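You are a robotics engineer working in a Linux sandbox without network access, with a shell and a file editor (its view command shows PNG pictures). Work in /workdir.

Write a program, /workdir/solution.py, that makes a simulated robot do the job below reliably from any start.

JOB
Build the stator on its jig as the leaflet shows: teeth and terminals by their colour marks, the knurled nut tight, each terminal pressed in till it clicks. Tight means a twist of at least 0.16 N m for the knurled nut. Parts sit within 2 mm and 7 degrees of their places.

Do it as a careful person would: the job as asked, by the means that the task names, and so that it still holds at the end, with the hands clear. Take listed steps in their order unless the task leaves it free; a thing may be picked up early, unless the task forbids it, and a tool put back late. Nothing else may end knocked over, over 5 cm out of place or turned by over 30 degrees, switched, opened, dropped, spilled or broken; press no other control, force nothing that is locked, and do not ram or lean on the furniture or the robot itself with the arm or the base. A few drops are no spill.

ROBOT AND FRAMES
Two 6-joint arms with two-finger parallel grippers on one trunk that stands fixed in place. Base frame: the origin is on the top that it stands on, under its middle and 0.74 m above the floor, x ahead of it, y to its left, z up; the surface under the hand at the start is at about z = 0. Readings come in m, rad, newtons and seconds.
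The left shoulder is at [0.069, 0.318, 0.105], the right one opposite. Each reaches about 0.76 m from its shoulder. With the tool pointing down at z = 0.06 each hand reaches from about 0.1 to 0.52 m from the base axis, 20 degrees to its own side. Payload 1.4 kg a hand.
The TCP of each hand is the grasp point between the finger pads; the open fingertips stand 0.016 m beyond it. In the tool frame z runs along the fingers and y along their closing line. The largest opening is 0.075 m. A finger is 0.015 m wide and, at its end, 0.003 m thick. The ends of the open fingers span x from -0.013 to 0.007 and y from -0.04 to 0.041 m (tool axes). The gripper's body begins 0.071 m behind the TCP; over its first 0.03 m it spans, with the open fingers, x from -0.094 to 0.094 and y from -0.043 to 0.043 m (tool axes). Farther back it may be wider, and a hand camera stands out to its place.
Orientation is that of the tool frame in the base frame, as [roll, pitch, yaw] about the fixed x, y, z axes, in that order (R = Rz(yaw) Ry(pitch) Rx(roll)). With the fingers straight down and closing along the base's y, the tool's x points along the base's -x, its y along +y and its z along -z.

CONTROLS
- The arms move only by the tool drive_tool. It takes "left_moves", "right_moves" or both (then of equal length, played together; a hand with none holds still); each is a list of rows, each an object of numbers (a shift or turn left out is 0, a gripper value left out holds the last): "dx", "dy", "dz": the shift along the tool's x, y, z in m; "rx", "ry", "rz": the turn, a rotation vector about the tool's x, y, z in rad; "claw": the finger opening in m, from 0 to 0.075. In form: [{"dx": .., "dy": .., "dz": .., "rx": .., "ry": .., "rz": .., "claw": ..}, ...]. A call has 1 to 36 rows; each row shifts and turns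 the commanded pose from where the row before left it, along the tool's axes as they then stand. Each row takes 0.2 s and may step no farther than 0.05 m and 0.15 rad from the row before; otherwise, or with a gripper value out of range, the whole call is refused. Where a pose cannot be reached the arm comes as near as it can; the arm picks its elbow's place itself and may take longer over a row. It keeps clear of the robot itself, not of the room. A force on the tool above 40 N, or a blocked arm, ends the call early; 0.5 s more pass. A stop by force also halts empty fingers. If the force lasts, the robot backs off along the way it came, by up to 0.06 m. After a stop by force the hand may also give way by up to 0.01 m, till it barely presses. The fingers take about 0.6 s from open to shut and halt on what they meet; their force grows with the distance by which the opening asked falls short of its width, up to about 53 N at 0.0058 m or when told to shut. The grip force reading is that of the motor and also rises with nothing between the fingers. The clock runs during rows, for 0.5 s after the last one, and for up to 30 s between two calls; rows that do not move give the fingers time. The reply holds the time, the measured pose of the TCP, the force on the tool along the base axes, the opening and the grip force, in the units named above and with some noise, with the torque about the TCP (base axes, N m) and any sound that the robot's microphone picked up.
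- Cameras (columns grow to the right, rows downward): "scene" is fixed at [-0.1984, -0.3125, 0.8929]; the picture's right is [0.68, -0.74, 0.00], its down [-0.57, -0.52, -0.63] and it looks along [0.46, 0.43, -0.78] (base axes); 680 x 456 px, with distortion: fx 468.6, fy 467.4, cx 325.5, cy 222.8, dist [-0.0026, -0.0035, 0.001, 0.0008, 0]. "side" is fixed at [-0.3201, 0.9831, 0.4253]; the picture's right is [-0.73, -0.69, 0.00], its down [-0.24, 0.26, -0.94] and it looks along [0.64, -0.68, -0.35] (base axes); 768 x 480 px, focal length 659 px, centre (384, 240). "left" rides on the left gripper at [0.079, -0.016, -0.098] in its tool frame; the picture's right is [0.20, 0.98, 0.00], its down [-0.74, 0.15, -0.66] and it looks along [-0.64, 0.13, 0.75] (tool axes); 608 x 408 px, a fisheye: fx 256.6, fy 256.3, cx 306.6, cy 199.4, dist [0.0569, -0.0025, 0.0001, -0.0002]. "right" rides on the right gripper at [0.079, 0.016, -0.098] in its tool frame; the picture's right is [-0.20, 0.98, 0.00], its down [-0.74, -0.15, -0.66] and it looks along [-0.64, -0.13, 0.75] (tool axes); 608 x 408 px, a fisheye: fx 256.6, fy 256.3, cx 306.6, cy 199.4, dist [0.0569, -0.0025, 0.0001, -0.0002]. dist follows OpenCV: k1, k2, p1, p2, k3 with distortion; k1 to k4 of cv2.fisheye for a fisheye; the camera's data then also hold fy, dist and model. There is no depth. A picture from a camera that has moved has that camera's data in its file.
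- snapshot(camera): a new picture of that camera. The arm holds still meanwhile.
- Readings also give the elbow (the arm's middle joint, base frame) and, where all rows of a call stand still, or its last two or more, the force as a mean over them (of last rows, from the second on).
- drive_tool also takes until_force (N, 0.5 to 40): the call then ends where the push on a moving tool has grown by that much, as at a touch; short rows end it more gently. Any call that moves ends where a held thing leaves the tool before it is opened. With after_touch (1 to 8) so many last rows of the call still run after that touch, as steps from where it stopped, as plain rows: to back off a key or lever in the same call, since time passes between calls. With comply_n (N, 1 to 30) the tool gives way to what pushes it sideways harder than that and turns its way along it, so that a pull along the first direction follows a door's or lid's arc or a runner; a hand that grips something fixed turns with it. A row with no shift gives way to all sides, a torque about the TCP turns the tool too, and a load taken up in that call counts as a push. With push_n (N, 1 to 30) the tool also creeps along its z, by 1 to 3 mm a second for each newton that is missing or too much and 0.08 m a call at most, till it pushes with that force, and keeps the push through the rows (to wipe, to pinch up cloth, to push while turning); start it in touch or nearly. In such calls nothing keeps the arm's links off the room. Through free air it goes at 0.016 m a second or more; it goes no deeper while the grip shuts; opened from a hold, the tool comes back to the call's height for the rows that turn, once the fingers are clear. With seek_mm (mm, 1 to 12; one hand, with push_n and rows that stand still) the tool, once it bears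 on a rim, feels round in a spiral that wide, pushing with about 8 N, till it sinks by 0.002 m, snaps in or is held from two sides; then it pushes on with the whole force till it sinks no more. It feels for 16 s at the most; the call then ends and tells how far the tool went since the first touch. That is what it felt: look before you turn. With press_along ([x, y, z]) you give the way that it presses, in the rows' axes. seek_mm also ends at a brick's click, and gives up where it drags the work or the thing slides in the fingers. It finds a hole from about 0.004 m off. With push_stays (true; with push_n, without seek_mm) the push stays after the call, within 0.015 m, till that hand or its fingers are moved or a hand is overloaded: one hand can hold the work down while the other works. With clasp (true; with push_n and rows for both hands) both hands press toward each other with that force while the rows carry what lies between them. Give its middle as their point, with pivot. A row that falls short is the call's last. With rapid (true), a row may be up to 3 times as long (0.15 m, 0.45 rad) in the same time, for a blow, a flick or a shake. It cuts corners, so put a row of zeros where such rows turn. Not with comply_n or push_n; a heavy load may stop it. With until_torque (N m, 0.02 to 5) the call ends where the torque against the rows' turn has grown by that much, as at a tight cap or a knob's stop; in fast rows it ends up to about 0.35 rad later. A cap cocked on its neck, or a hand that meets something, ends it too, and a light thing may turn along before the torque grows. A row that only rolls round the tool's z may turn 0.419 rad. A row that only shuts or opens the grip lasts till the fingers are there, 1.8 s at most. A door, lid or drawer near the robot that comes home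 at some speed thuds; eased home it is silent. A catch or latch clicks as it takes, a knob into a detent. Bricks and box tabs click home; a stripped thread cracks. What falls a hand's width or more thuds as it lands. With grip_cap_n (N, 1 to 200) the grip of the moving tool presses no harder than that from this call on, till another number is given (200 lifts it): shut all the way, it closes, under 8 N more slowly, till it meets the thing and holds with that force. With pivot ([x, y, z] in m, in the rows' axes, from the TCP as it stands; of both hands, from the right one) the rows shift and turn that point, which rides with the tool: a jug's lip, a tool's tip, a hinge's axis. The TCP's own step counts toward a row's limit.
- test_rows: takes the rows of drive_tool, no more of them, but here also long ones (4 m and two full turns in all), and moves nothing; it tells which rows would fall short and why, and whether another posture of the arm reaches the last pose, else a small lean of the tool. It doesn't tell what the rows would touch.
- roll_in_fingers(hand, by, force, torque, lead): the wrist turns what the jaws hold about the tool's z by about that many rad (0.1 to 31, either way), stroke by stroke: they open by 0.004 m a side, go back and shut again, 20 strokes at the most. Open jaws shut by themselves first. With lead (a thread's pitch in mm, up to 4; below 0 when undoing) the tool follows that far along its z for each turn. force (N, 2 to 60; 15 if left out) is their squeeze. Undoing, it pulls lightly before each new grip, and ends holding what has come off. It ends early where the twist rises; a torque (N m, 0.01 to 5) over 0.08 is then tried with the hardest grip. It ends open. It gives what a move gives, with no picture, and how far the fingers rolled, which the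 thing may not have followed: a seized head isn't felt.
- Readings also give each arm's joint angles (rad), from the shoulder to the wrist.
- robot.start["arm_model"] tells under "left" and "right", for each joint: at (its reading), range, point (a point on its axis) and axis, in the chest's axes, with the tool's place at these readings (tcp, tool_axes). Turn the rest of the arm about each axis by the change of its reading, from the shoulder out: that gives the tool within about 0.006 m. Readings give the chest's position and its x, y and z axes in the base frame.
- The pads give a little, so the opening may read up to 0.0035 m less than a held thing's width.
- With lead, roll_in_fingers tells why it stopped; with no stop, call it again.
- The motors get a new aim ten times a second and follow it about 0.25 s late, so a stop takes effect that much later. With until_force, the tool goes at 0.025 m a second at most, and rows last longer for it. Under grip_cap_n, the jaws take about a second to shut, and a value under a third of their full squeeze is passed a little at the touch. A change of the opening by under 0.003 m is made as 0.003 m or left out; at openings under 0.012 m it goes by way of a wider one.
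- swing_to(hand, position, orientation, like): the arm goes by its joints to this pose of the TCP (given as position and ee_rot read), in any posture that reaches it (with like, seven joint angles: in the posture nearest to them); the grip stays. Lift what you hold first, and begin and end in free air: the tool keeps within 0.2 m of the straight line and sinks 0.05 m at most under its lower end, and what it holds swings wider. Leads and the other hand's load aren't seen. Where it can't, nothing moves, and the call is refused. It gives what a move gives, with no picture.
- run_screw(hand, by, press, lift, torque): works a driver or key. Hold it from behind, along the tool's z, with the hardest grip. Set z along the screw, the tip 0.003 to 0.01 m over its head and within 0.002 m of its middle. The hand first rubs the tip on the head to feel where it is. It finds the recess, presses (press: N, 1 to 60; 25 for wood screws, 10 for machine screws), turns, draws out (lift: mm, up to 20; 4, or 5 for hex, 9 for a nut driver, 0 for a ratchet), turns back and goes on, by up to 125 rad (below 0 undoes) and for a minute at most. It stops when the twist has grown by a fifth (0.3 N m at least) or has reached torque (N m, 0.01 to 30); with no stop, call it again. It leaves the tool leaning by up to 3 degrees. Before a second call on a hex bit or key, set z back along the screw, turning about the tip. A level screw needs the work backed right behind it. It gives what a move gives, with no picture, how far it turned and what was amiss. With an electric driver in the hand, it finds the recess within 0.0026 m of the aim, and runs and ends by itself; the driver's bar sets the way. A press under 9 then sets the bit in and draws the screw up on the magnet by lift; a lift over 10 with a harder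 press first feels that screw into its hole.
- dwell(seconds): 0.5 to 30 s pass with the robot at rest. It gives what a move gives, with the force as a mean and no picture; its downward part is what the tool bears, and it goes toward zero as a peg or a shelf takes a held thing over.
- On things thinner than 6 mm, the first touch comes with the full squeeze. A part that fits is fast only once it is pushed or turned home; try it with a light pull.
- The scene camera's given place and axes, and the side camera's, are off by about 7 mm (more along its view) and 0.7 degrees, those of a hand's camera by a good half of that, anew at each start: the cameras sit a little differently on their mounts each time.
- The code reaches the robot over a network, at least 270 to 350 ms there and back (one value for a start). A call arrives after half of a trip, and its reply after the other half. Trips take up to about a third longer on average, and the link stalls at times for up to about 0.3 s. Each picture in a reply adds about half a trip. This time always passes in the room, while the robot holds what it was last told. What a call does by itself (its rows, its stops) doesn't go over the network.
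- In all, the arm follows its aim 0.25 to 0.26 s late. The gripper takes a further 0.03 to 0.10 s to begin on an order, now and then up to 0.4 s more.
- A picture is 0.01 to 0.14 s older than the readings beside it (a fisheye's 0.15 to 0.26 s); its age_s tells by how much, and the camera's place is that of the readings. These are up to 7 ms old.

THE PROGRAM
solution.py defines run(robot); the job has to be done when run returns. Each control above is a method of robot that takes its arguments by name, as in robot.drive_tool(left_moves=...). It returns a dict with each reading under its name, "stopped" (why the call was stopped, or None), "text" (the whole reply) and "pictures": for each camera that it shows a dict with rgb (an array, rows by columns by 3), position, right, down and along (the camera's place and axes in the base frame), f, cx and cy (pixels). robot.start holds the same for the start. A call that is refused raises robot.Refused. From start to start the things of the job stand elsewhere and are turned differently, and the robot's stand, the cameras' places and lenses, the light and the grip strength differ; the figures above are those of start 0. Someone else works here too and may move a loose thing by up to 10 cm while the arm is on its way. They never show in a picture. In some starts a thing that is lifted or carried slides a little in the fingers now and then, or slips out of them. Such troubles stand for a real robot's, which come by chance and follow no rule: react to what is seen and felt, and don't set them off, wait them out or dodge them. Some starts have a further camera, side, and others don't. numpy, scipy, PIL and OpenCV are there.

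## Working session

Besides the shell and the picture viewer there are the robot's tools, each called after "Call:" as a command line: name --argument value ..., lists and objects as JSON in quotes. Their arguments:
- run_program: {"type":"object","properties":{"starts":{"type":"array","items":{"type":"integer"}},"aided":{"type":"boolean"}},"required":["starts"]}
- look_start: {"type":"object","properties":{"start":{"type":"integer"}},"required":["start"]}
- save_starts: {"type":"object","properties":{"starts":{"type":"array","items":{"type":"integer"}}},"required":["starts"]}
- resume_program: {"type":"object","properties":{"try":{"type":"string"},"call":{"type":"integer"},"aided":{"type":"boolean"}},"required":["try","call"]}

Start 0 reads:
t: 0.0
left_position: [0.1878, 0.6301, 0.1192]
left_ee_rot: [3.12, -0.002, -3.136]
left_ft_force: [0.4, -0.3, -0.7]
left_moment: [0.03, 0.01, 0.01]
left_grip_width: 0.0749
left_grip_force: 0.1
left_joint angles: [-1.086, 0.372, 0.0, 1.405, 1.347, 1.581, -1.08]
left_elbow: [0.1139, 0.4029, 0.3508]
right_position: [0.396, -0.2963, 0.1267]
right_ee_rot: [3.136, -0.037, 3.142]
right_ft_force: [0.1, 0.2, 1.2]
right_moment: [-0.01, -0.03, -0.03]
right_grip_width: 0.0749
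right_grip_force: 0.0
right_joint angles: [0.007, 0.461, 0.0, 1.257, 1.461, 1.564, 0.007]
right_elbow: [0.1969, -0.2991, 0.342]
chest position: [-0.0, -0.0001, 0.1051]
chest axes: [[1.0, 0.0, 0.0], [0.0, 1.0, 0.0], [0.0, 0.0, 1.0]]
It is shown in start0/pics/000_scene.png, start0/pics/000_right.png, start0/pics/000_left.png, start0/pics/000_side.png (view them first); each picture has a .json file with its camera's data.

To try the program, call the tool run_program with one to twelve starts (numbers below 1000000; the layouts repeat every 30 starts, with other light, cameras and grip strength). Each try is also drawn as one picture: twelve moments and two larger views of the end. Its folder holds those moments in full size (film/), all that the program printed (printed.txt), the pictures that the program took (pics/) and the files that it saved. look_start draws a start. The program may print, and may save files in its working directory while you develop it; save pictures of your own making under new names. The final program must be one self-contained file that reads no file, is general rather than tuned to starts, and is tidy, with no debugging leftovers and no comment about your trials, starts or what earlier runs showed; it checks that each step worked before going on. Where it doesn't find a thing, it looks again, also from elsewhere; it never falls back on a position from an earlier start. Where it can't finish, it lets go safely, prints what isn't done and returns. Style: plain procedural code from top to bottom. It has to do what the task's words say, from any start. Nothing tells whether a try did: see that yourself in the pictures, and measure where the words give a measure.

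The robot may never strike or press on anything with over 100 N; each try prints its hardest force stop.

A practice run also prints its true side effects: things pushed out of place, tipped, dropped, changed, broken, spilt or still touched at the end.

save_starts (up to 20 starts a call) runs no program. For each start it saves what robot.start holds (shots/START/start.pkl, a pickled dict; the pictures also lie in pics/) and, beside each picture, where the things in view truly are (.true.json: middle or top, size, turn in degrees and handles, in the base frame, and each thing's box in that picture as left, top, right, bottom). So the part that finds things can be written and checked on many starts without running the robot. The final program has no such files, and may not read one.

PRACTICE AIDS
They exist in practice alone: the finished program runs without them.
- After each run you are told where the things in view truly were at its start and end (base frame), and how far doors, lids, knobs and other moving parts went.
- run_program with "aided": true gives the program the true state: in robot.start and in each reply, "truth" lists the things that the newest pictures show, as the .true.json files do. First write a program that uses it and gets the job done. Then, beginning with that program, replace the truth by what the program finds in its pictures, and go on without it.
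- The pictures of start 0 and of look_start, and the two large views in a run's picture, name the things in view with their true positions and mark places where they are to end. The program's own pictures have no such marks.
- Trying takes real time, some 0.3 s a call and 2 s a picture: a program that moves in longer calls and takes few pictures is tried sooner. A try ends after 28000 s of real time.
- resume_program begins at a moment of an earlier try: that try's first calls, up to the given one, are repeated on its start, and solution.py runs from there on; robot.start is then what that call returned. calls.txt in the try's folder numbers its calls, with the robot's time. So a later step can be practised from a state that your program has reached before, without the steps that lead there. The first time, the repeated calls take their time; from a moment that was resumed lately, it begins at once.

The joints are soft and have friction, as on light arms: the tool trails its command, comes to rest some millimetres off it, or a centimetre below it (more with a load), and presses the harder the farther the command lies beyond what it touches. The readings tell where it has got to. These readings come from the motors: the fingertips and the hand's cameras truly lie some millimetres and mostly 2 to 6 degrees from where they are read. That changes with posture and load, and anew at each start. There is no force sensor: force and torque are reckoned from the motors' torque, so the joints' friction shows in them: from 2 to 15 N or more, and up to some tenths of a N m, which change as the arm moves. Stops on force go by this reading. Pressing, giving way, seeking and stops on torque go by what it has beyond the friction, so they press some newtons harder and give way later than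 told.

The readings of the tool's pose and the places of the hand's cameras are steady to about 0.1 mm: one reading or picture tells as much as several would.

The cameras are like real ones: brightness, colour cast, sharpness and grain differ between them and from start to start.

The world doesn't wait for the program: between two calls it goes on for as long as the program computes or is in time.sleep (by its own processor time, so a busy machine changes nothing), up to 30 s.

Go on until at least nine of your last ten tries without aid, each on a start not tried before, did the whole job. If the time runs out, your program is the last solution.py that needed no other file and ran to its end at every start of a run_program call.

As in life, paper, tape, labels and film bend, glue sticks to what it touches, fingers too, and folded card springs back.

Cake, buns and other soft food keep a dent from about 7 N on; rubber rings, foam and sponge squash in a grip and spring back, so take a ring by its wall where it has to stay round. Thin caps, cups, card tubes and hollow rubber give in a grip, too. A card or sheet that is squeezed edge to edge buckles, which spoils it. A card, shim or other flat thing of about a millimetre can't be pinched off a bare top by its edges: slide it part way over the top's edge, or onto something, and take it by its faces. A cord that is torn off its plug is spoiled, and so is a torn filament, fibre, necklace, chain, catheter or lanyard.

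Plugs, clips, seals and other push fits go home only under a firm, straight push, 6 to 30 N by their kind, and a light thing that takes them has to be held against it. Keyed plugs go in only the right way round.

```bash
cd /workdir; ls -laR . | head -50; cat start0/pics/*.json; nproc; python3 -c "import numpy, scipy, cv2, PIL; print(numpy.__version__, scipy.__version__, cv2.__version__, PIL.__version__)"; python3 --version
```

```text
.:
total 16
drwxr-xr-x  4 agent agent 4096 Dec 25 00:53 .
drwxr-xr-x 22 root  root  4096 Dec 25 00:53 ..
drwxr-xr-x  2 agent agent 4096 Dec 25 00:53 pics
drwxr-xr-x  3 agent agent 4096 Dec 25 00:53 start0

./pics:
total 8
drwxr-xr-x 2 agent agent 4096 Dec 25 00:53 .
drwxr-xr-x 4 agent agent 4096 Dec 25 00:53 ..

./start0:
total 12
drwxr-xr-x 3 agent agent 4096 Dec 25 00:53 .
drwxr-xr-x 4 agent agent 4096 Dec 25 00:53 ..
drwxr-xr-x 2 agent agent 4096 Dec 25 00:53 pics

./start0/pics:
total 1628
drwxr-xr-x 2 agent agent   4096 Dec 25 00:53 .
drwxr-xr-x 3 agent agent   4096 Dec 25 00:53 ..
-rw-r--r-- 1 agent agent    274 Jan  1  1970 000_left.json
-rw-r--r-- 1 agent agent 312157 Jan  1  1970 000_left.png
-rw-r--r-- 1 agent agent    275 Jan  1  1970 000_right.json
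-rw-r--r-- 1 agent agent 286102 Jan  1  1970 000_right.png
-rw-r--r-- 1 agent agent    278 Jan  1  1970 000_scene.json
-rw-r--r-- 1 agent agent 510538 Jan  1  1970 000_scene.png
-rw-r--r-- 1 agent agent    199 Jan  1  1970 000_side.json
-rw-r--r-- 1 agent agent 524586 Jan  1  1970 000_side.png
{"position": [0.1096, 0.6115, 0.2168], "right": [-0.207, 0.9781, 0.0193], "down": [0.7392, 0.1434, 0.6581], "along": [0.6409, 0.1505, -0.7527], "f": 256.6, "cx": 306.6, "cy": 199.4, "fy": 256.3, "dist": [0.0569, -0.0025, 0.0001, -0.0002], "model": "fisheye", "age_s": 0.211}{"position": [0.3204, -0.2807, 0.227], "right": [0.2037, 0.979, -0.0022], "down": [0.7616, -0.157, 0.6287], "along": [0.6152, -0.1298, -0.7776], "f": 256.6, "cx": 306.6, "cy": 199.4, "fy": 256.3, "dist": [0.0569, -0.0025, 0.0001, -0.0002], "model": "fisheye", "age_s": 0.166}{"position": [-0.1984, -0.3125, 0.8929], "right": [0.6757, -0.7371, 0.0], "down": [-0.5721, -0.5245, -0.6305], "along": [0.4648, 0.4261, -0.7762], "f": 468.6, "cx": 325.5, "cy": 222.8, "fy": 467.4, "dist": [-0.0026, -0.0035, 0.001, 0.0008, 0], "model": "radial", "age_s": 0.099}{"position": [-0.3201, 0.9831, 0.4253], "right": [-0.7276, -0.686, 0.0], "down": [-0.2418, 0.2565, -0.9358], "along": [0.6419, -0.6809, -0.3525], "f": 659.4, "cx": 384.0, "cy": 240.0, "age_s": 0.099}2
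2.3.5 1.16.1 4.12.0 12.3.0
Python 3.13.15
```

View /workdir/start0/pics/000_scene.png

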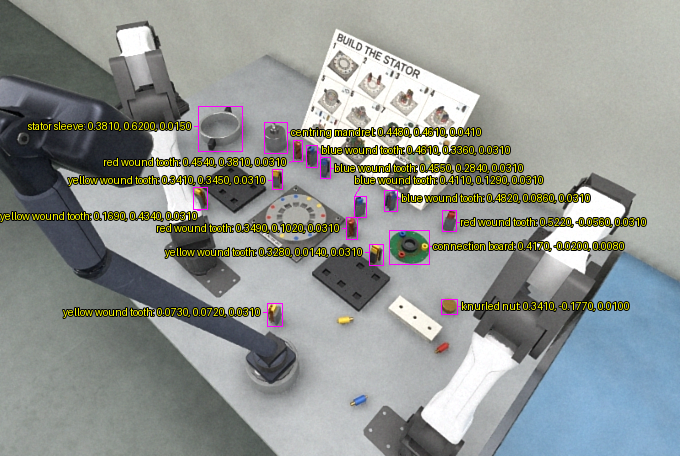

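View /workdir/start0/pics/000_right.png

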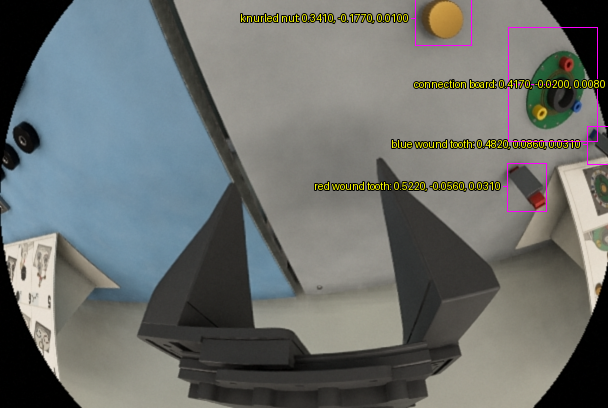

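View /workdir/start0/pics/000_left.png

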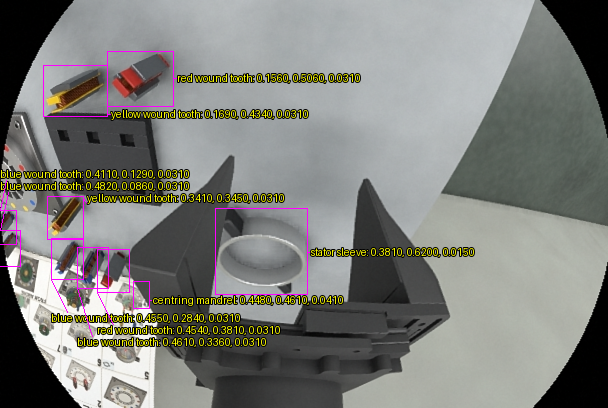

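View /workdir/start0/pics/000_side.png

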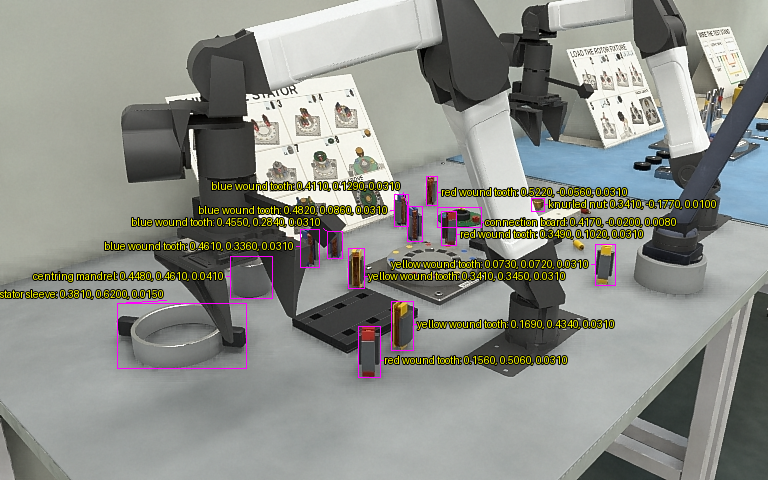

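Call:
save_starts --starts '[0,1,2,3,4,5,6,7,8,9,10,11,12,13,14,15,16,17,18,19]'

```text
shots/0: start.pkl, pics/000_scene.true.json, pics/000_right.true.json, pics/000_left.true.json, pics/000_side.true.json
shots/1: start.pkl, pics/000_scene.true.json, pics/000_right.true.json, pics/000_left.true.json, pics/000_side.true.json
shots/2: start.pkl, pics/000_scene.true.json, pics/000_right.true.json, pics/000_left.true.json, pics/000_side.true.json
shots/3: start.pkl, pics/000_scene.true.json, pics/000_right.true.json, pics/000_left.true.json, pics/000_side.true.json
shots/4: start.pkl, pics/000_scene.true.json, pics/000_right.true.json, pics/000_left.true.json, pics/000_side.true.json
shots/5: start.pkl, pics/000_scene.true.json, pics/000_right.true.json, pics/000_left.true.json, pics/000_side.true.json
shots/6: start.pkl, pics/000_scene.true.json, pics/000_right.true.json, pics/000_left.true.json, pics/000_side.true.json
shots/7: start.pkl, pics/000_scene.true.json, pics/000_right.true.json, pics/000_left.true.json, pics/000_side.true.json
shots/8: start.pkl, pics/000_scene.true.json, pics/000_right.true.json, pics/000_left.true.json, pics/000_side.true.json
shots/9: start.pkl, pics/000_scene.true.json, pics/000_right.true.json, pics/000_left.true.json, pics/000_side.true.json
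shots/10: start.pkl, pics/000_scene.true.json, pics/000_right.true.json, pics/000_left.true.json, pics/000_side.true.json
shots/11: start.pkl, pics/000_scene.true.json, pics/000_right.true.json, pics/000_left.true.json, pics/000_side.true.json
shots/12: start.pkl, pics/000_scene.true.json, pics/000_right.true.json, pics/000_left.true.json, pics/000_side.true.json
shots/13: start.pkl, pics/000_scene.true.json, pics/000_right.true.json, pics/000_left.true.json, pics/000_side.true.json
shots/14: start.pkl, pics/000_scene.true.json, pics/000_right.true.json, pics/000_left.true.json, pics/000_side.true.json
shots/15: start.pkl, pics/000_scene.true.json, pics/000_right.true.json, pics/000_left.true.json, pics/000_side.true.json
shots/16: start.pkl, pics/000_scene.true.json, pics/000_right.true.json, pics/000_left.true.json, pics/000_side.true.json
shots/17: start.pkl, pics/000_scene.true.json, pics/000_right.true.json, pics/000_left.true.json, pics/000_side.true.json
shots/18: start.pkl, pics/000_scene.true.json, pics/000_right.true.json, pics/000_left.true.json, pics/000_side.true.json
shots/19: start.pkl, pics/000_scene.true.json, pics/000_right.true.json, pics/000_left.true.json, pics/000_side.true.json
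```

Call:
look_start --start 1

```text
t: 0.0
left_position: [0.3997, 0.2967, 0.1114]
left_ee_rot: [-3.138, -0.012, -3.14]
left_ft_force: [-0.1, -0.5, 0.0]
left_moment: [-0.01, -0.02, 0.0]
left_grip_width: 0.075
left_grip_force: 0.0
left_joint angles: [0.007, 0.449, 0.0, 1.33, 1.375, 1.567, 0.009]
left_elbow: [0.1941, 0.299, 0.3429]
right_position: [0.3984, -0.2961, 0.1186]
right_ee_rot: [3.133, -0.03, -3.14]
right_ft_force: [-0.4, 0.1, -0.7]
right_moment: [0.02, -0.02, -0.01]
right_grip_width: 0.075
right_grip_force: 0.1
right_joint angles: [0.007, 0.463, 0.0, 1.285, 1.422, 1.562, 0.005]
right_elbow: [0.198, -0.2991, 0.3411]
chest position: [-0.0001, -0.0, 0.105]
chest axes: [[1.0, 0.0, 0.0], [0.0, 1.0, 0.0], [0.0, 0.0, 1.0]]
pictures: runs/002_start1/pics/000_scene.png, runs/002_start1/pics/000_right.png, runs/002_start1/pics/000_left.png, runs/002_start1/pics/000_side.png
```

```bash
cd /workdir; ls shots/0 shots/0/pics; cat shots/0/pics/000_scene.true.json; echo; python3 -c "
import pickle
d=pickle.load(open('shots/0/start.pkl','rb'))
for k,v in d.items():
    if k=='pictures':
        for c,p in v.items(): print(c,{a:(b if a!='rgb' else b.shape) for a,b in p.items()})
    else: print(k,repr(v))
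"
```

```text
shots/0:
pics
start.pkl

shots/0/pics:
000_left.json
000_left.png
000_left.true.json
000_right.json
000_right.png
000_right.true.json
000_scene.json
000_scene.png
000_scene.true.json
000_side.json
000_side.png
000_side.true.json
{"time_s": 0.0, "things": [{"name": "red wound tooth", "centre": [0.349, 0.102, 0.031], "size": [0.022, 0.026, 0.061], "yaw": -34.0, "tilt": 0, "foot_top_z": [0.0, 0.061], "box": [346, 217, 357, 239]}, {"name": "red wound tooth", "centre": [0.156, 0.506, 0.031], "size": [0.022, 0.026, 0.061], "yaw": -48.0, "tilt": 0, "foot_top_z": [0.0, 0.061]}, {"name": "yellow wound tooth", "centre": [0.073, 0.072, 0.031], "size": [0.022, 0.026, 0.061], "yaw": -67.0, "tilt": 0, "foot_top_z": [0.0, 0.061], "box": [267, 303, 282, 326]}, {"name": "yellow wound tooth", "centre": [0.341, 0.345, 0.031], "size": [0.022, 0.026, 0.061], "yaw": 34.0, "tilt": 0, "foot_top_z": [0.0, 0.061], "box": [272, 169, 282, 189]}, {"name": "blue wound tooth", "centre": [0.482, 0.086, 0.031], "size": [0.022, 0.026, 0.061], "yaw": 68.0, "tilt": 0, "foot_top_z": [0.0, 0.061], "box": [384, 190, 397, 211]}, {"name": "blue wound tooth", "centre": [0.455, 0.284, 0.031], "size": [0.022, 0.026, 0.061], "yaw": 31.0, "tilt": 0, "foot_top_z": [0.0, 0.061], "box": [320, 157, 330, 178]}, {"name": "red wound tooth", "centre": [0.454, 0.381, 0.031], "size": [0.022, 0.026, 0.061], "yaw": 131.0, "tilt": 0, "foot_top_z": [0.0, 0.061], "box": [293, 140, 302, 161]}, {"name": "red wound tooth", "centre": [0.522, -0.056, 0.031], "size": [0.022, 0.026, 0.061], "yaw": -151.0, "tilt": 0, "foot_top_z": [0.0, 0.061], "box": [442, 210, 456, 231]}, {"name": "yellow wound tooth", "centre": [0.169, 0.434, 0.031], "size": [0.022, 0.026, 0.061], "yaw": -169.0, "tilt": 0, "foot_top_z": [0.0, 0.061], "box":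 [193, 187, 207, 209]}, {"name": "yellow wound tooth", "centre": [0.328, 0.014, 0.031], "size": [0.022, 0.026, 0.061], "yaw": 7.0, "tilt": 0, "foot_top_z": [0.0, 0.061], "box": [369, 244, 383, 265]}, {"name": "blue wound tooth", "centre": [0.461, 0.336, 0.031], "size": [0.022, 0.026, 0.061], "yaw": -91.0, "tilt": 0, "foot_top_z": [0.0, 0.061], "box": [306, 145, 317, 167]}, {"name": "blue wound tooth", "centre": [0.411, 0.129, 0.031], "size": [0.022, 0.026, 0.061], "yaw": -113.0, "tilt": 0, "foot_top_z": [0.0, 0.061], "box": [354, 196, 366, 217]}, {"name": "stator sleeve", "centre": [0.381, 0.62, 0.015], "size": [0.172, 0.118, 0.03], "yaw": 32.0, "tilt": 0, "foot_top_z": [0.0, 0.03], "box": [198, 106, 242, 151]}, {"name": "centring mandrel", "centre": [0.448, 0.461, 0.041], "size": [0.059, 0.059, 0.083], "yaw": -89.0, "tilt": 0, "foot_top_z": [0.0, 0.083], "box": [264, 122, 287, 153]}, {"name": "connection board", "centre": [0.417, -0.02, 0.008], "size": [0.094, 0.094, 0.015], "yaw": -85.0, "tilt": 0, "foot_top_z": [0.0, 0.015], "box": [389, 230, 429, 264]}, {"name": "knurled nut", "centre": [0.341, -0.177, 0.01], "size": [0.03, 0.03, 0.02], "yaw": -69.0, "tilt": 0, "foot_top_z": [0.0, 0.02], "box": [441, 299, 457, 314]}]}
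stopped None
text 't: 0.0\nleft_position: [0.1878, 0.6301, 0.1192]\nleft_ee_rot: [3.12, -0.002, -3.136]\nleft_ft_force: [0.4, -0.3, -0.7]\nleft_moment: [0.03, 0.01, 0.01]\nleft_grip_width: 0.0749\nleft_grip_force: 0.1\nleft_joint angles: [-1.086, 0.372, 0.0, 1.405, 1.347, 1.581, -1.08]\nleft_elbow: [0.1139, 0.4029, 0.3508]\nright_position: [0.396, -0.2963, 0.1267]\nright_ee_rot: [3.136, -0.037, 3.142]\nright_ft_force: [0.1, 0.2, 1.2]\nright_moment: [-0.01, -0.03, -0.03]\nright_grip_width: 0.0749\nright_grip_force: 0.0\nright_joint angles: [0.007, 0.461, 0.0, 1.257, 1.461, 1.564, 0.007]\nright_elbow: [0.1969, -0.2991, 0.342]\nchest position: [-0.0, -0.0001, 0.1051]\nchest axes: [[1.0, 0.0, 0.0], [0.0, 1.0, 0.0], [0.0, 0.0, 1.0]]'
t 0.0
left_position [0.1878, 0.6301, 0.1192]
left_ee_rot [3.12, -0.002, -3.136]
left_ft_force [0.4, -0.3, -0.7]
left_moment [0.03, 0.01, 0.01]
left_grip_width 0.0749
left_grip_force 0.1
left_joint angles [-1.086, 0.372, 0.0, 1.405, 1.347, 1.581, -1.08]
left_elbow [0.1139, 0.4029, 0.3508]
right_position [0.396, -0.2963, 0.1267]
right_ee_rot [3.136, -0.037, 3.142]
right_ft_force [0.1, 0.2, 1.2]
right_moment [-0.01, -0.03, -0.03]
right_grip_width 0.0749
right_grip_force 0.0
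right_joint angles [0.007, 0.461, 0.0, 1.257, 1.461, 1.564, 0.007]
right_elbow [0.1969, -0.2991, 0.342]
chest position [-0.0, -0.0001, 0.1051]
chest axes [[1.0, 0.0, 0.0], [0.0, 1.0, 0.0], [0.0, 0.0, 1.0]]
scene {'position': array([-0.1984, -0.3125,  0.8929]), 'right': array([ 0.6757, -0.7371,  0.    ]), 'down': array([-0.5721, -0.5245, -0.6305]), 'along': array([ 0.4648,  0.4261, -0.7762]), 'f': 468.6, 'cx': 325.5, 'cy': 222.8, 'fy': 467.4, 'dist': array([-0.0026, -0.0035,  0.001 ,  0.0008,  0.    ]), 'model': 'radial', 'age_s': 0.099, 'rgb': (456, 680, 3)}
right {'position': array([ 0.3204, -0.2807,  0.227 ]), 'right': array([ 0.2037,  0.979 , -0.0022]), 'down': array([ 0.7616, -0.157 ,  0.6287]), 'along': array([ 0.6152, -0.1298, -0.7776]), 'f': 256.6, 'cx': 306.6, 'cy': 199.4, 'fy': 256.3, 'dist': array([ 0.0569, -0.0025,  0.0001, -0.0002]), 'model': 'fisheye', 'age_s': 0.166, 'rgb': (408, 608, 3)}
left {'position': array([0.1096, 0.6115, 0.2168]), 'right': array([-0.207 ,  0.9781,  0.0193]), 'down': array([0.7392, 0.1434, 0.6581]), 'along': array([ 0.6409,  0.1505, -0.7527]), 'f': 256.6, 'cx': 306.6, 'cy': 199.4, 'fy': 256.3, 'dist': array([ 0.0569, -0.0025,  0.0001, -0.0002]), 'model': 'fisheye', 'age_s': 0.211, 'rgb': (408, 608, 3)}
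side {'position': array([-0.3201,  0.9831,  0.4253]), 'right': array([-0.7276, -0.686 ,  0.    ]), 'down': array([-0.2418,  0.2565, -0.9358]), 'along': array([ 0.6419, -0.6809, -0.3525]), 'f': 659.4, 'cx': 384.0, 'cy': 240.0, 'age_s': 0.099, 'rgb': (480, 768, 3)}
arm_model {'left': {'at': [-1.08559, 0.37245, 0.0, 1.40534, 1.3467, 1.58214, -1.08088], 'range': [[-2.58309, 3.01942], [-1.53589, 2.05949], [0.0, 0.0], [0.03491, 3.05433], [-1.53589, 1.53589], [0.03491, 3.10669], [-2.05949, 2.05949]], 'point': [[0.06, 0.3, -0.0409], [0.0693, 0.3177, 0.0], [0.0693, 0.3177, 0.0], [0.1142, 0.4027, 0.2459], [0.2317, 0.6257, 0.2543], [0.2507, 0.6617, 0.181], [0.2322, 0.6275, 0.145]], 'axis': [[0.0, 0.0, -1.0], [-0.8846, 0.4664, 0.0], [0.0, 0.0, 0.0], [-0.8846, 0.4664, 0.0], [-0.8846, 0.4664, 0.0], [0.4663, 0.8845, 0.0171], [0.002, -0.0204, 0.9998]], 'slides': [False, False, False, False, False, False, False], 'tcp': [0.188, 0.63, 0.0141], 'tool_axes': [[-1.0, -0.0048, 0.0019], [-0.0048, 0.9998, 0.0204], [-0.002, 0.0204, -0.9998]]}, 'right': {'at': [0.00698, 0.46077, 0.0, 1.25646, 1.46032, 1.56451, 0.00681], 'range': [[-2.58309, 3.01942], [-1.53589, 2.05949], [0.0, 0.0], [0.03491, 3.05433], [-1.53589, 1.53589], [0.03491, 3.10669], [-2.05949, 2.05949]], 'point': [[0.06, -0.3, -0.0409], [0.08, -0.2998, 0.0], [0.08, -0.2998, 0.0], [0.1974, -0.299, 0.2365], [0.4485, -0.2973, 0.2601], [0.4853, -0.297, 0.1848], [0.4446, -0.2971, 0.1509]], 'axis': [[0.0, 0.0, 1.0], [-0.007, 1.0, 0.0], [0.0, 0.0, 0.0], [-0.007, 1.0, 0.0], [-0.007, 1.0, 0.0], [-0.9993, -0.007, 0.0358], [-0.0358, 0.0061, -0.9993]], 'slides': [False, False, False, False, False, False, False], 'tcp': [0.3959, -0.2963, 0.0216], 'tool_axes': [[-0.9994, -0.0001, 0.0358], [0.0001, 1.0, 0.0061], [-0.0358, 0.0061, -0.9993]]}}
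```

View /workdir/runs/002_start1/pics/000_scene.png

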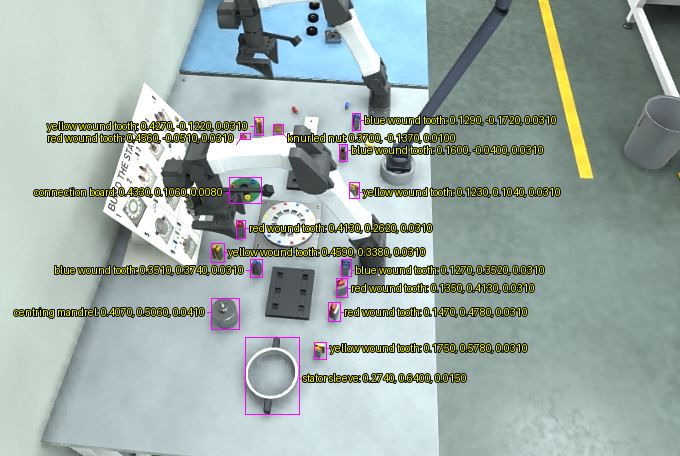

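View /workdir/runs/002_start1/pics/000_left.png

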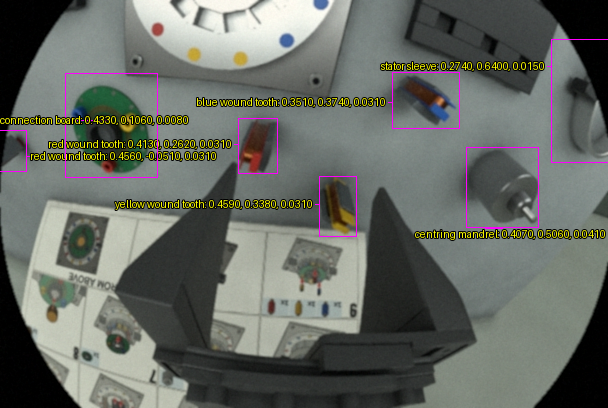

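Call:
save_starts --starts '[20,21,22,23,24,25,26,27,28,29]'

```text
shots/20: start.pkl, pics/000_scene.true.json, pics/000_right.true.json, pics/000_left.true.json, pics/000_side.true.json
shots/21: start.pkl, pics/000_scene.true.json, pics/000_right.true.json, pics/000_left.true.json, pics/000_side.true.json
shots/22: start.pkl, pics/000_scene.true.json, pics/000_right.true.json, pics/000_left.true.json, pics/000_side.true.json
shots/23: start.pkl, pics/000_scene.true.json, pics/000_right.true.json, pics/000_left.true.json, pics/000_side.true.json
shots/24: start.pkl, pics/000_scene.true.json, pics/000_right.true.json, pics/000_left.true.json, pics/000_side.true.json
shots/25: start.pkl, pics/000_scene.true.json, pics/000_right.true.json, pics/000_left.true.json, pics/000_side.true.json
shots/26: start.pkl, pics/000_scene.true.json, pics/000_right.true.json, pics/000_left.true.json, pics/000_side.true.json
shots/27: start.pkl, pics/000_scene.true.json, pics/000_right.true.json, pics/000_left.true.json, pics/000_side.true.json
shots/28: start.pkl, pics/000_scene.true.json, pics/000_right.true.json, pics/000_left.true.json, pics/000_side.true.json
shots/29: start.pkl, pics/000_scene.true.json, pics/000_right.true.json, pics/000_left.true.json, pics/000_side.true.json
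```

```bash
cd /workdir; mkdir -p v; cat > mont.py <<'E'
import pickle, numpy as np, cv2, sys
def load(s): return pickle.load(open(f'shots/{s}/start.pkl','rb'))
for g in range(5):
    ims=[]
    for s in range(g*6,g*6+6):
        d=load(s); im=d['pictures']['scene']['rgb'][:,:,::-1].copy()
        im=cv2.resize(im,(680,456))
        cv2.putText(im,str(s),(5,25),0,1,(0,0,255),2); ims.append(im)
    cv2.imwrite(f'v/sc{g}.png',np.vstack([np.hstack(ims[:3]),np.hstack(ims[3:])]))
for s in range(30):
    d=load(s); p=d['pictures']
    print(s,list(p), p['scene']['rgb'].shape, p['scene']['position'], p['scene']['f'], d['left_position'], d['right_position'], p['left']['f'], p['left']['rgb'].shape, p['side']['position'] if 'side' in p else None, d['chest position'])
E
python3 mont.py
```

```text
0 ['scene', 'right', 'left', 'side'] (456, 680, 3) [-0.1984 -0.3125  0.8929] 468.6 [0.1878, 0.6301, 0.1192] [0.396, -0.2963, 0.1267] 256.6 (408, 608, 3) [-0.3201  0.9831  0.4253] [-0.0, -0.0001, 0.1051]
1 ['scene', 'right', 'left', 'side'] (456, 680, 3) [0.1232 1.0659 1.2205] 546.1 [0.3997, 0.2967, 0.1114] [0.3984, -0.2961, 0.1186] 256.6 (408, 608, 3) [-0.3658  1.3398  0.6493] [-0.0001, -0.0, 0.105]
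2 ['scene', 'right', 'left', 'side'] (456, 680, 3) [-0.4922 -0.8496  1.0003] 633.3 [0.3988, 0.2958, 0.1018] [0.3949, -0.2965, 0.1237] 256.6 (408, 608, 3) [-0.9056 -1.264   0.7198] [-0.0, -0.0001, 0.1051]
3 ['scene', 'right', 'left', 'side'] (456, 680, 3) [ 0.0212 -0.5533  0.999 ] 484.0 [0.3981, 0.2968, 0.116] [0.3982, -0.2966, 0.1225] 256.6 (408, 608, 3) [-0.3176 -0.7943  0.4512] [-0.0, -0.0, 0.105]
4 ['scene', 'right', 'left', 'side'] (456, 680, 3) [-0.1108  0.4383  0.8676] 492.0 [0.399, 0.2963, 0.1177] [0.1598, -0.5418, 0.1247] 256.6 (408, 608, 3) [-0.6256 -1.0378  0.4472] [-0.0001, 0.0, 0.1049]
5 ['scene', 'right', 'left', 'side'] (456, 680, 3) [-0.0397  0.4907  0.913 ] 533.5 [0.3962, 0.2962, 0.112] [0.3987, -0.297, 0.1192] 256.6 (408, 608, 3) [-0.0925 -1.0518  0.4966] [0.0002, 0.0, 0.105]
6 ['scene', 'right', 'left', 'side'] (456, 680, 3) [-0.2215  0.5569  0.7486] 560.4 [0.3984, 0.2968, 0.1253] [0.398, -0.2964, 0.1245] 256.6 (408, 608, 3) [-0.3623 -1.0147  0.4901] [0.0001, -0.0, 0.105]
7 ['scene', 'right', 'left', 'side'] (456, 680, 3) [-0.2532  0.3655  1.2471] 633.3 [0.3976, 0.2963, 0.1047] [0.186, -0.6287, 0.1156] 256.6 (408, 608, 3) [-0.2526  0.5326  0.4808] [0.0001, 0.0, 0.1049]
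8 ['scene', 'right', 'left', 'side'] (456, 680, 3) [-0.5004 -0.7281  0.9558] 633.3 [0.3988, 0.2957, 0.1053] [0.4001, -0.2962, 0.1238] 256.6 (408, 608, 3) [ 0.2334 -0.8706  0.3896] [0.0001, 0.0, 0.105]
9 ['scene', 'right', 'left', 'side'] (456, 680, 3) [-0.3325  1.1278  1.1635] 633.3 [0.4002, 0.2963, 0.1089] [0.3993, -0.2963, 0.1189] 256.6 (408, 608, 3) [ 0.342  -0.753   0.4308] [0.0001, 0.0, 0.1051]
10 ['scene', 'right', 'left', 'side'] (456, 680, 3) [-0.3691 -0.356   0.7936] 604.3 [0.3977, 0.2962, 0.1124] [0.3993, -0.2956, 0.119] 256.6 (408, 608, 3) [-0.3574  0.9918  0.5688] [0.0, -0.0, 0.1051]
11 ['scene', 'right', 'left', 'side'] (456, 680, 3) [-0.0771  0.4271  0.9717] 468.0 [0.398, 0.2968, 0.114] [0.3962, -0.2964, 0.1212] 256.6 (408, 608, 3) [-0.5141 -0.9898  0.4914] [-0.0, -0.0, 0.105]
12 ['scene', 'right', 'left', 'side'] (456, 680, 3) [-0.3589 -0.3977  0.7491] 581.5 [0.3981, 0.297, 0.112] [0.3988, -0.2963, 0.1181] 256.6 (408, 608, 3) [0.2332 1.1877 0.3991] [0.0, 0.0, 0.1052]
13 ['scene', 'right', 'left', 'side'] (456, 680, 3) [-0.1858 -0.4594  0.958 ] 633.3 [0.3982, 0.2961, 0.112] [0.3983, -0.2964, 0.1188] 256.6 (408, 608, 3) [-0.9737 -1.1585  0.6531] [-0.0, 0.0, 0.1049]
14 ['scene', 'right', 'left', 'side'] (456, 680, 3) [-0.159   0.679   1.2716] 633.3 [0.3989, 0.2961, 0.1105] [0.3965, -0.297, 0.1249] 256.6 (408, 608, 3) [-0.3171 -1.6784  0.6295] [-0.0001, 0.0001, 0.1052]
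15 ['scene', 'right', 'left', 'side'] (456, 680, 3) [-0.5215  0.6453  0.9647] 633.3 [0.393, 0.2961, 0.1134] [0.187, -0.6284, 0.1163] 256.6 (408, 608, 3) [-0.5936 -1.1492  0.6772] [-0.0001, -0.0, 0.1049]
16 ['scene', 'right', 'left', 'side'] (456, 680, 3) [-0.3494 -0.4119  0.7684] 633.3 [0.3965, 0.2962, 0.1141] [0.399, -0.297, 0.121] 256.6 (408, 608, 3) [-0.3956  1.3126  0.4825] [-0.0001, -0.0002, 0.1051]
17 ['scene', 'right', 'left', 'side'] (456, 680, 3) [-0.2015 -0.6865  0.7511] 546.1 [0.3976, 0.2966, 0.1124] [0.3989, -0.2962, 0.1188] 256.6 (408, 608, 3) [-0.6874 -0.9805  0.3777] [-0.0002, -0.0, 0.1051]
18 ['scene', 'right', 'left', 'side'] (456, 680, 3) [-0.4505 -0.863   1.499 ] 633.3 [0.3983, 0.2964, 0.1244] [0.398, -0.296, 0.1243] 256.6 (408, 608, 3) [-0.4605  1.2431  0.5902] [0.0001, 0.0001, 0.105]
19 ['scene', 'right', 'left', 'side'] (456, 680, 3) [-0.0398 -0.9076  1.1335] 556.6 [0.398, 0.2961, 0.1127] [0.3979, -0.2965, 0.1195] 256.6 (408, 608, 3) [-0.1276 -0.9037  0.4687] [-0.0001, -0.0001, 0.1051]
20 ['scene', 'right', 'left', 'side'] (456, 680, 3) [-0.1089 -0.3668  0.964 ] 444.3 [0.3988, 0.2962, 0.1024] [0.4, -0.2966, 0.1183] 256.6 (408, 608, 3) [-0.4818 -0.9568  0.4726] [0.0001, -0.0001, 0.1051]
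21 ['scene', 'right', 'left', 'side'] (456, 680, 3) [-0.3364 -0.6178  0.6481] 577.4 [0.3973, 0.2967, 0.1111] [0.3986, -0.2959, 0.1177] 256.6 (408, 608, 3) [-0.862  -1.181   0.7599] [-0.0001, 0.0001, 0.105]
22 ['scene', 'right', 'left', 'side'] (456, 680, 3) [-0.2109 -0.6198  0.7712] 509.8 [0.3992, 0.296, 0.1122] [0.3988, -0.2967, 0.1191] 256.6 (408, 608, 3) [-0.4613 -1.508   0.6068] [-0.0001, -0.0001, 0.105]
23 ['scene', 'right', 'left', 'side'] (456, 680, 3) [-0.2012  0.3701  0.8434] 557.4 [0.3973, 0.2965, 0.1123] [0.3983, -0.2964, 0.119] 256.6 (408, 608, 3) [-0.1972 -0.9807  0.4888] [0.0002, -0.0001, 0.1049]
24 ['scene', 'right', 'left', 'side'] (456, 680, 3) [-0.2468  0.4626  0.751 ] 574.3 [0.3987, 0.2964, 0.1123] [0.3988, -0.2966, 0.1186] 256.6 (408, 608, 3) [-0.2559 -1.3109  0.657 ] [0.0001, -0.0001, 0.105]
25 ['scene', 'right', 'left', 'side'] (456, 680, 3) [0.2495 1.0254 0.7466] 465.1 [0.3979, 0.2965, 0.1241] [0.3985, -0.2963, 0.1216] 256.6 (408, 608, 3) [-0.4376  1.3504  0.5615] [-0.0001, 0.0001, 0.105]
26 ['scene', 'right', 'left', 'side'] (456, 680, 3) [-0.2876  1.1296  1.0663] 633.3 [0.3942, 0.2961, 0.1128] [0.3988, -0.2967, 0.1189] 256.6 (408, 608, 3) [-0.7133 -0.5933  0.7049] [-0.0, 0.0, 0.105]
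27 ['scene', 'right', 'left', 'side'] (456, 680, 3) [-0.2364 -0.4366  0.8   ] 633.3 [0.3979, 0.2966, 0.1127] [0.3979, -0.2968, 0.1195] 256.6 (408, 608, 3) [-0.2281  1.0373  0.45  ] [0.0001, 0.0001, 0.1052]
28 ['scene', 'right', 'left', 'side'] (456, 680, 3) [-0.2252 -0.3702  0.8005] 514.0 [0.3938, 0.2968, 0.1134] [0.3996, -0.2963, 0.1189] 256.6 (408, 608, 3) [0.0185 1.4495 0.4812] [-0.0001, -0.0, 0.1051]
29 ['scene', 'right', 'left', 'side'] (456, 680, 3) [-0.2672 -0.8721  1.1967] 593.9 [0.3955, 0.2961, 0.1183] [0.3983, -0.2968, 0.1245] 256.6 (408, 608, 3) [-0.1401 -1.0401  0.45  ] [0.0003, 0.0001, 0.1049]
```

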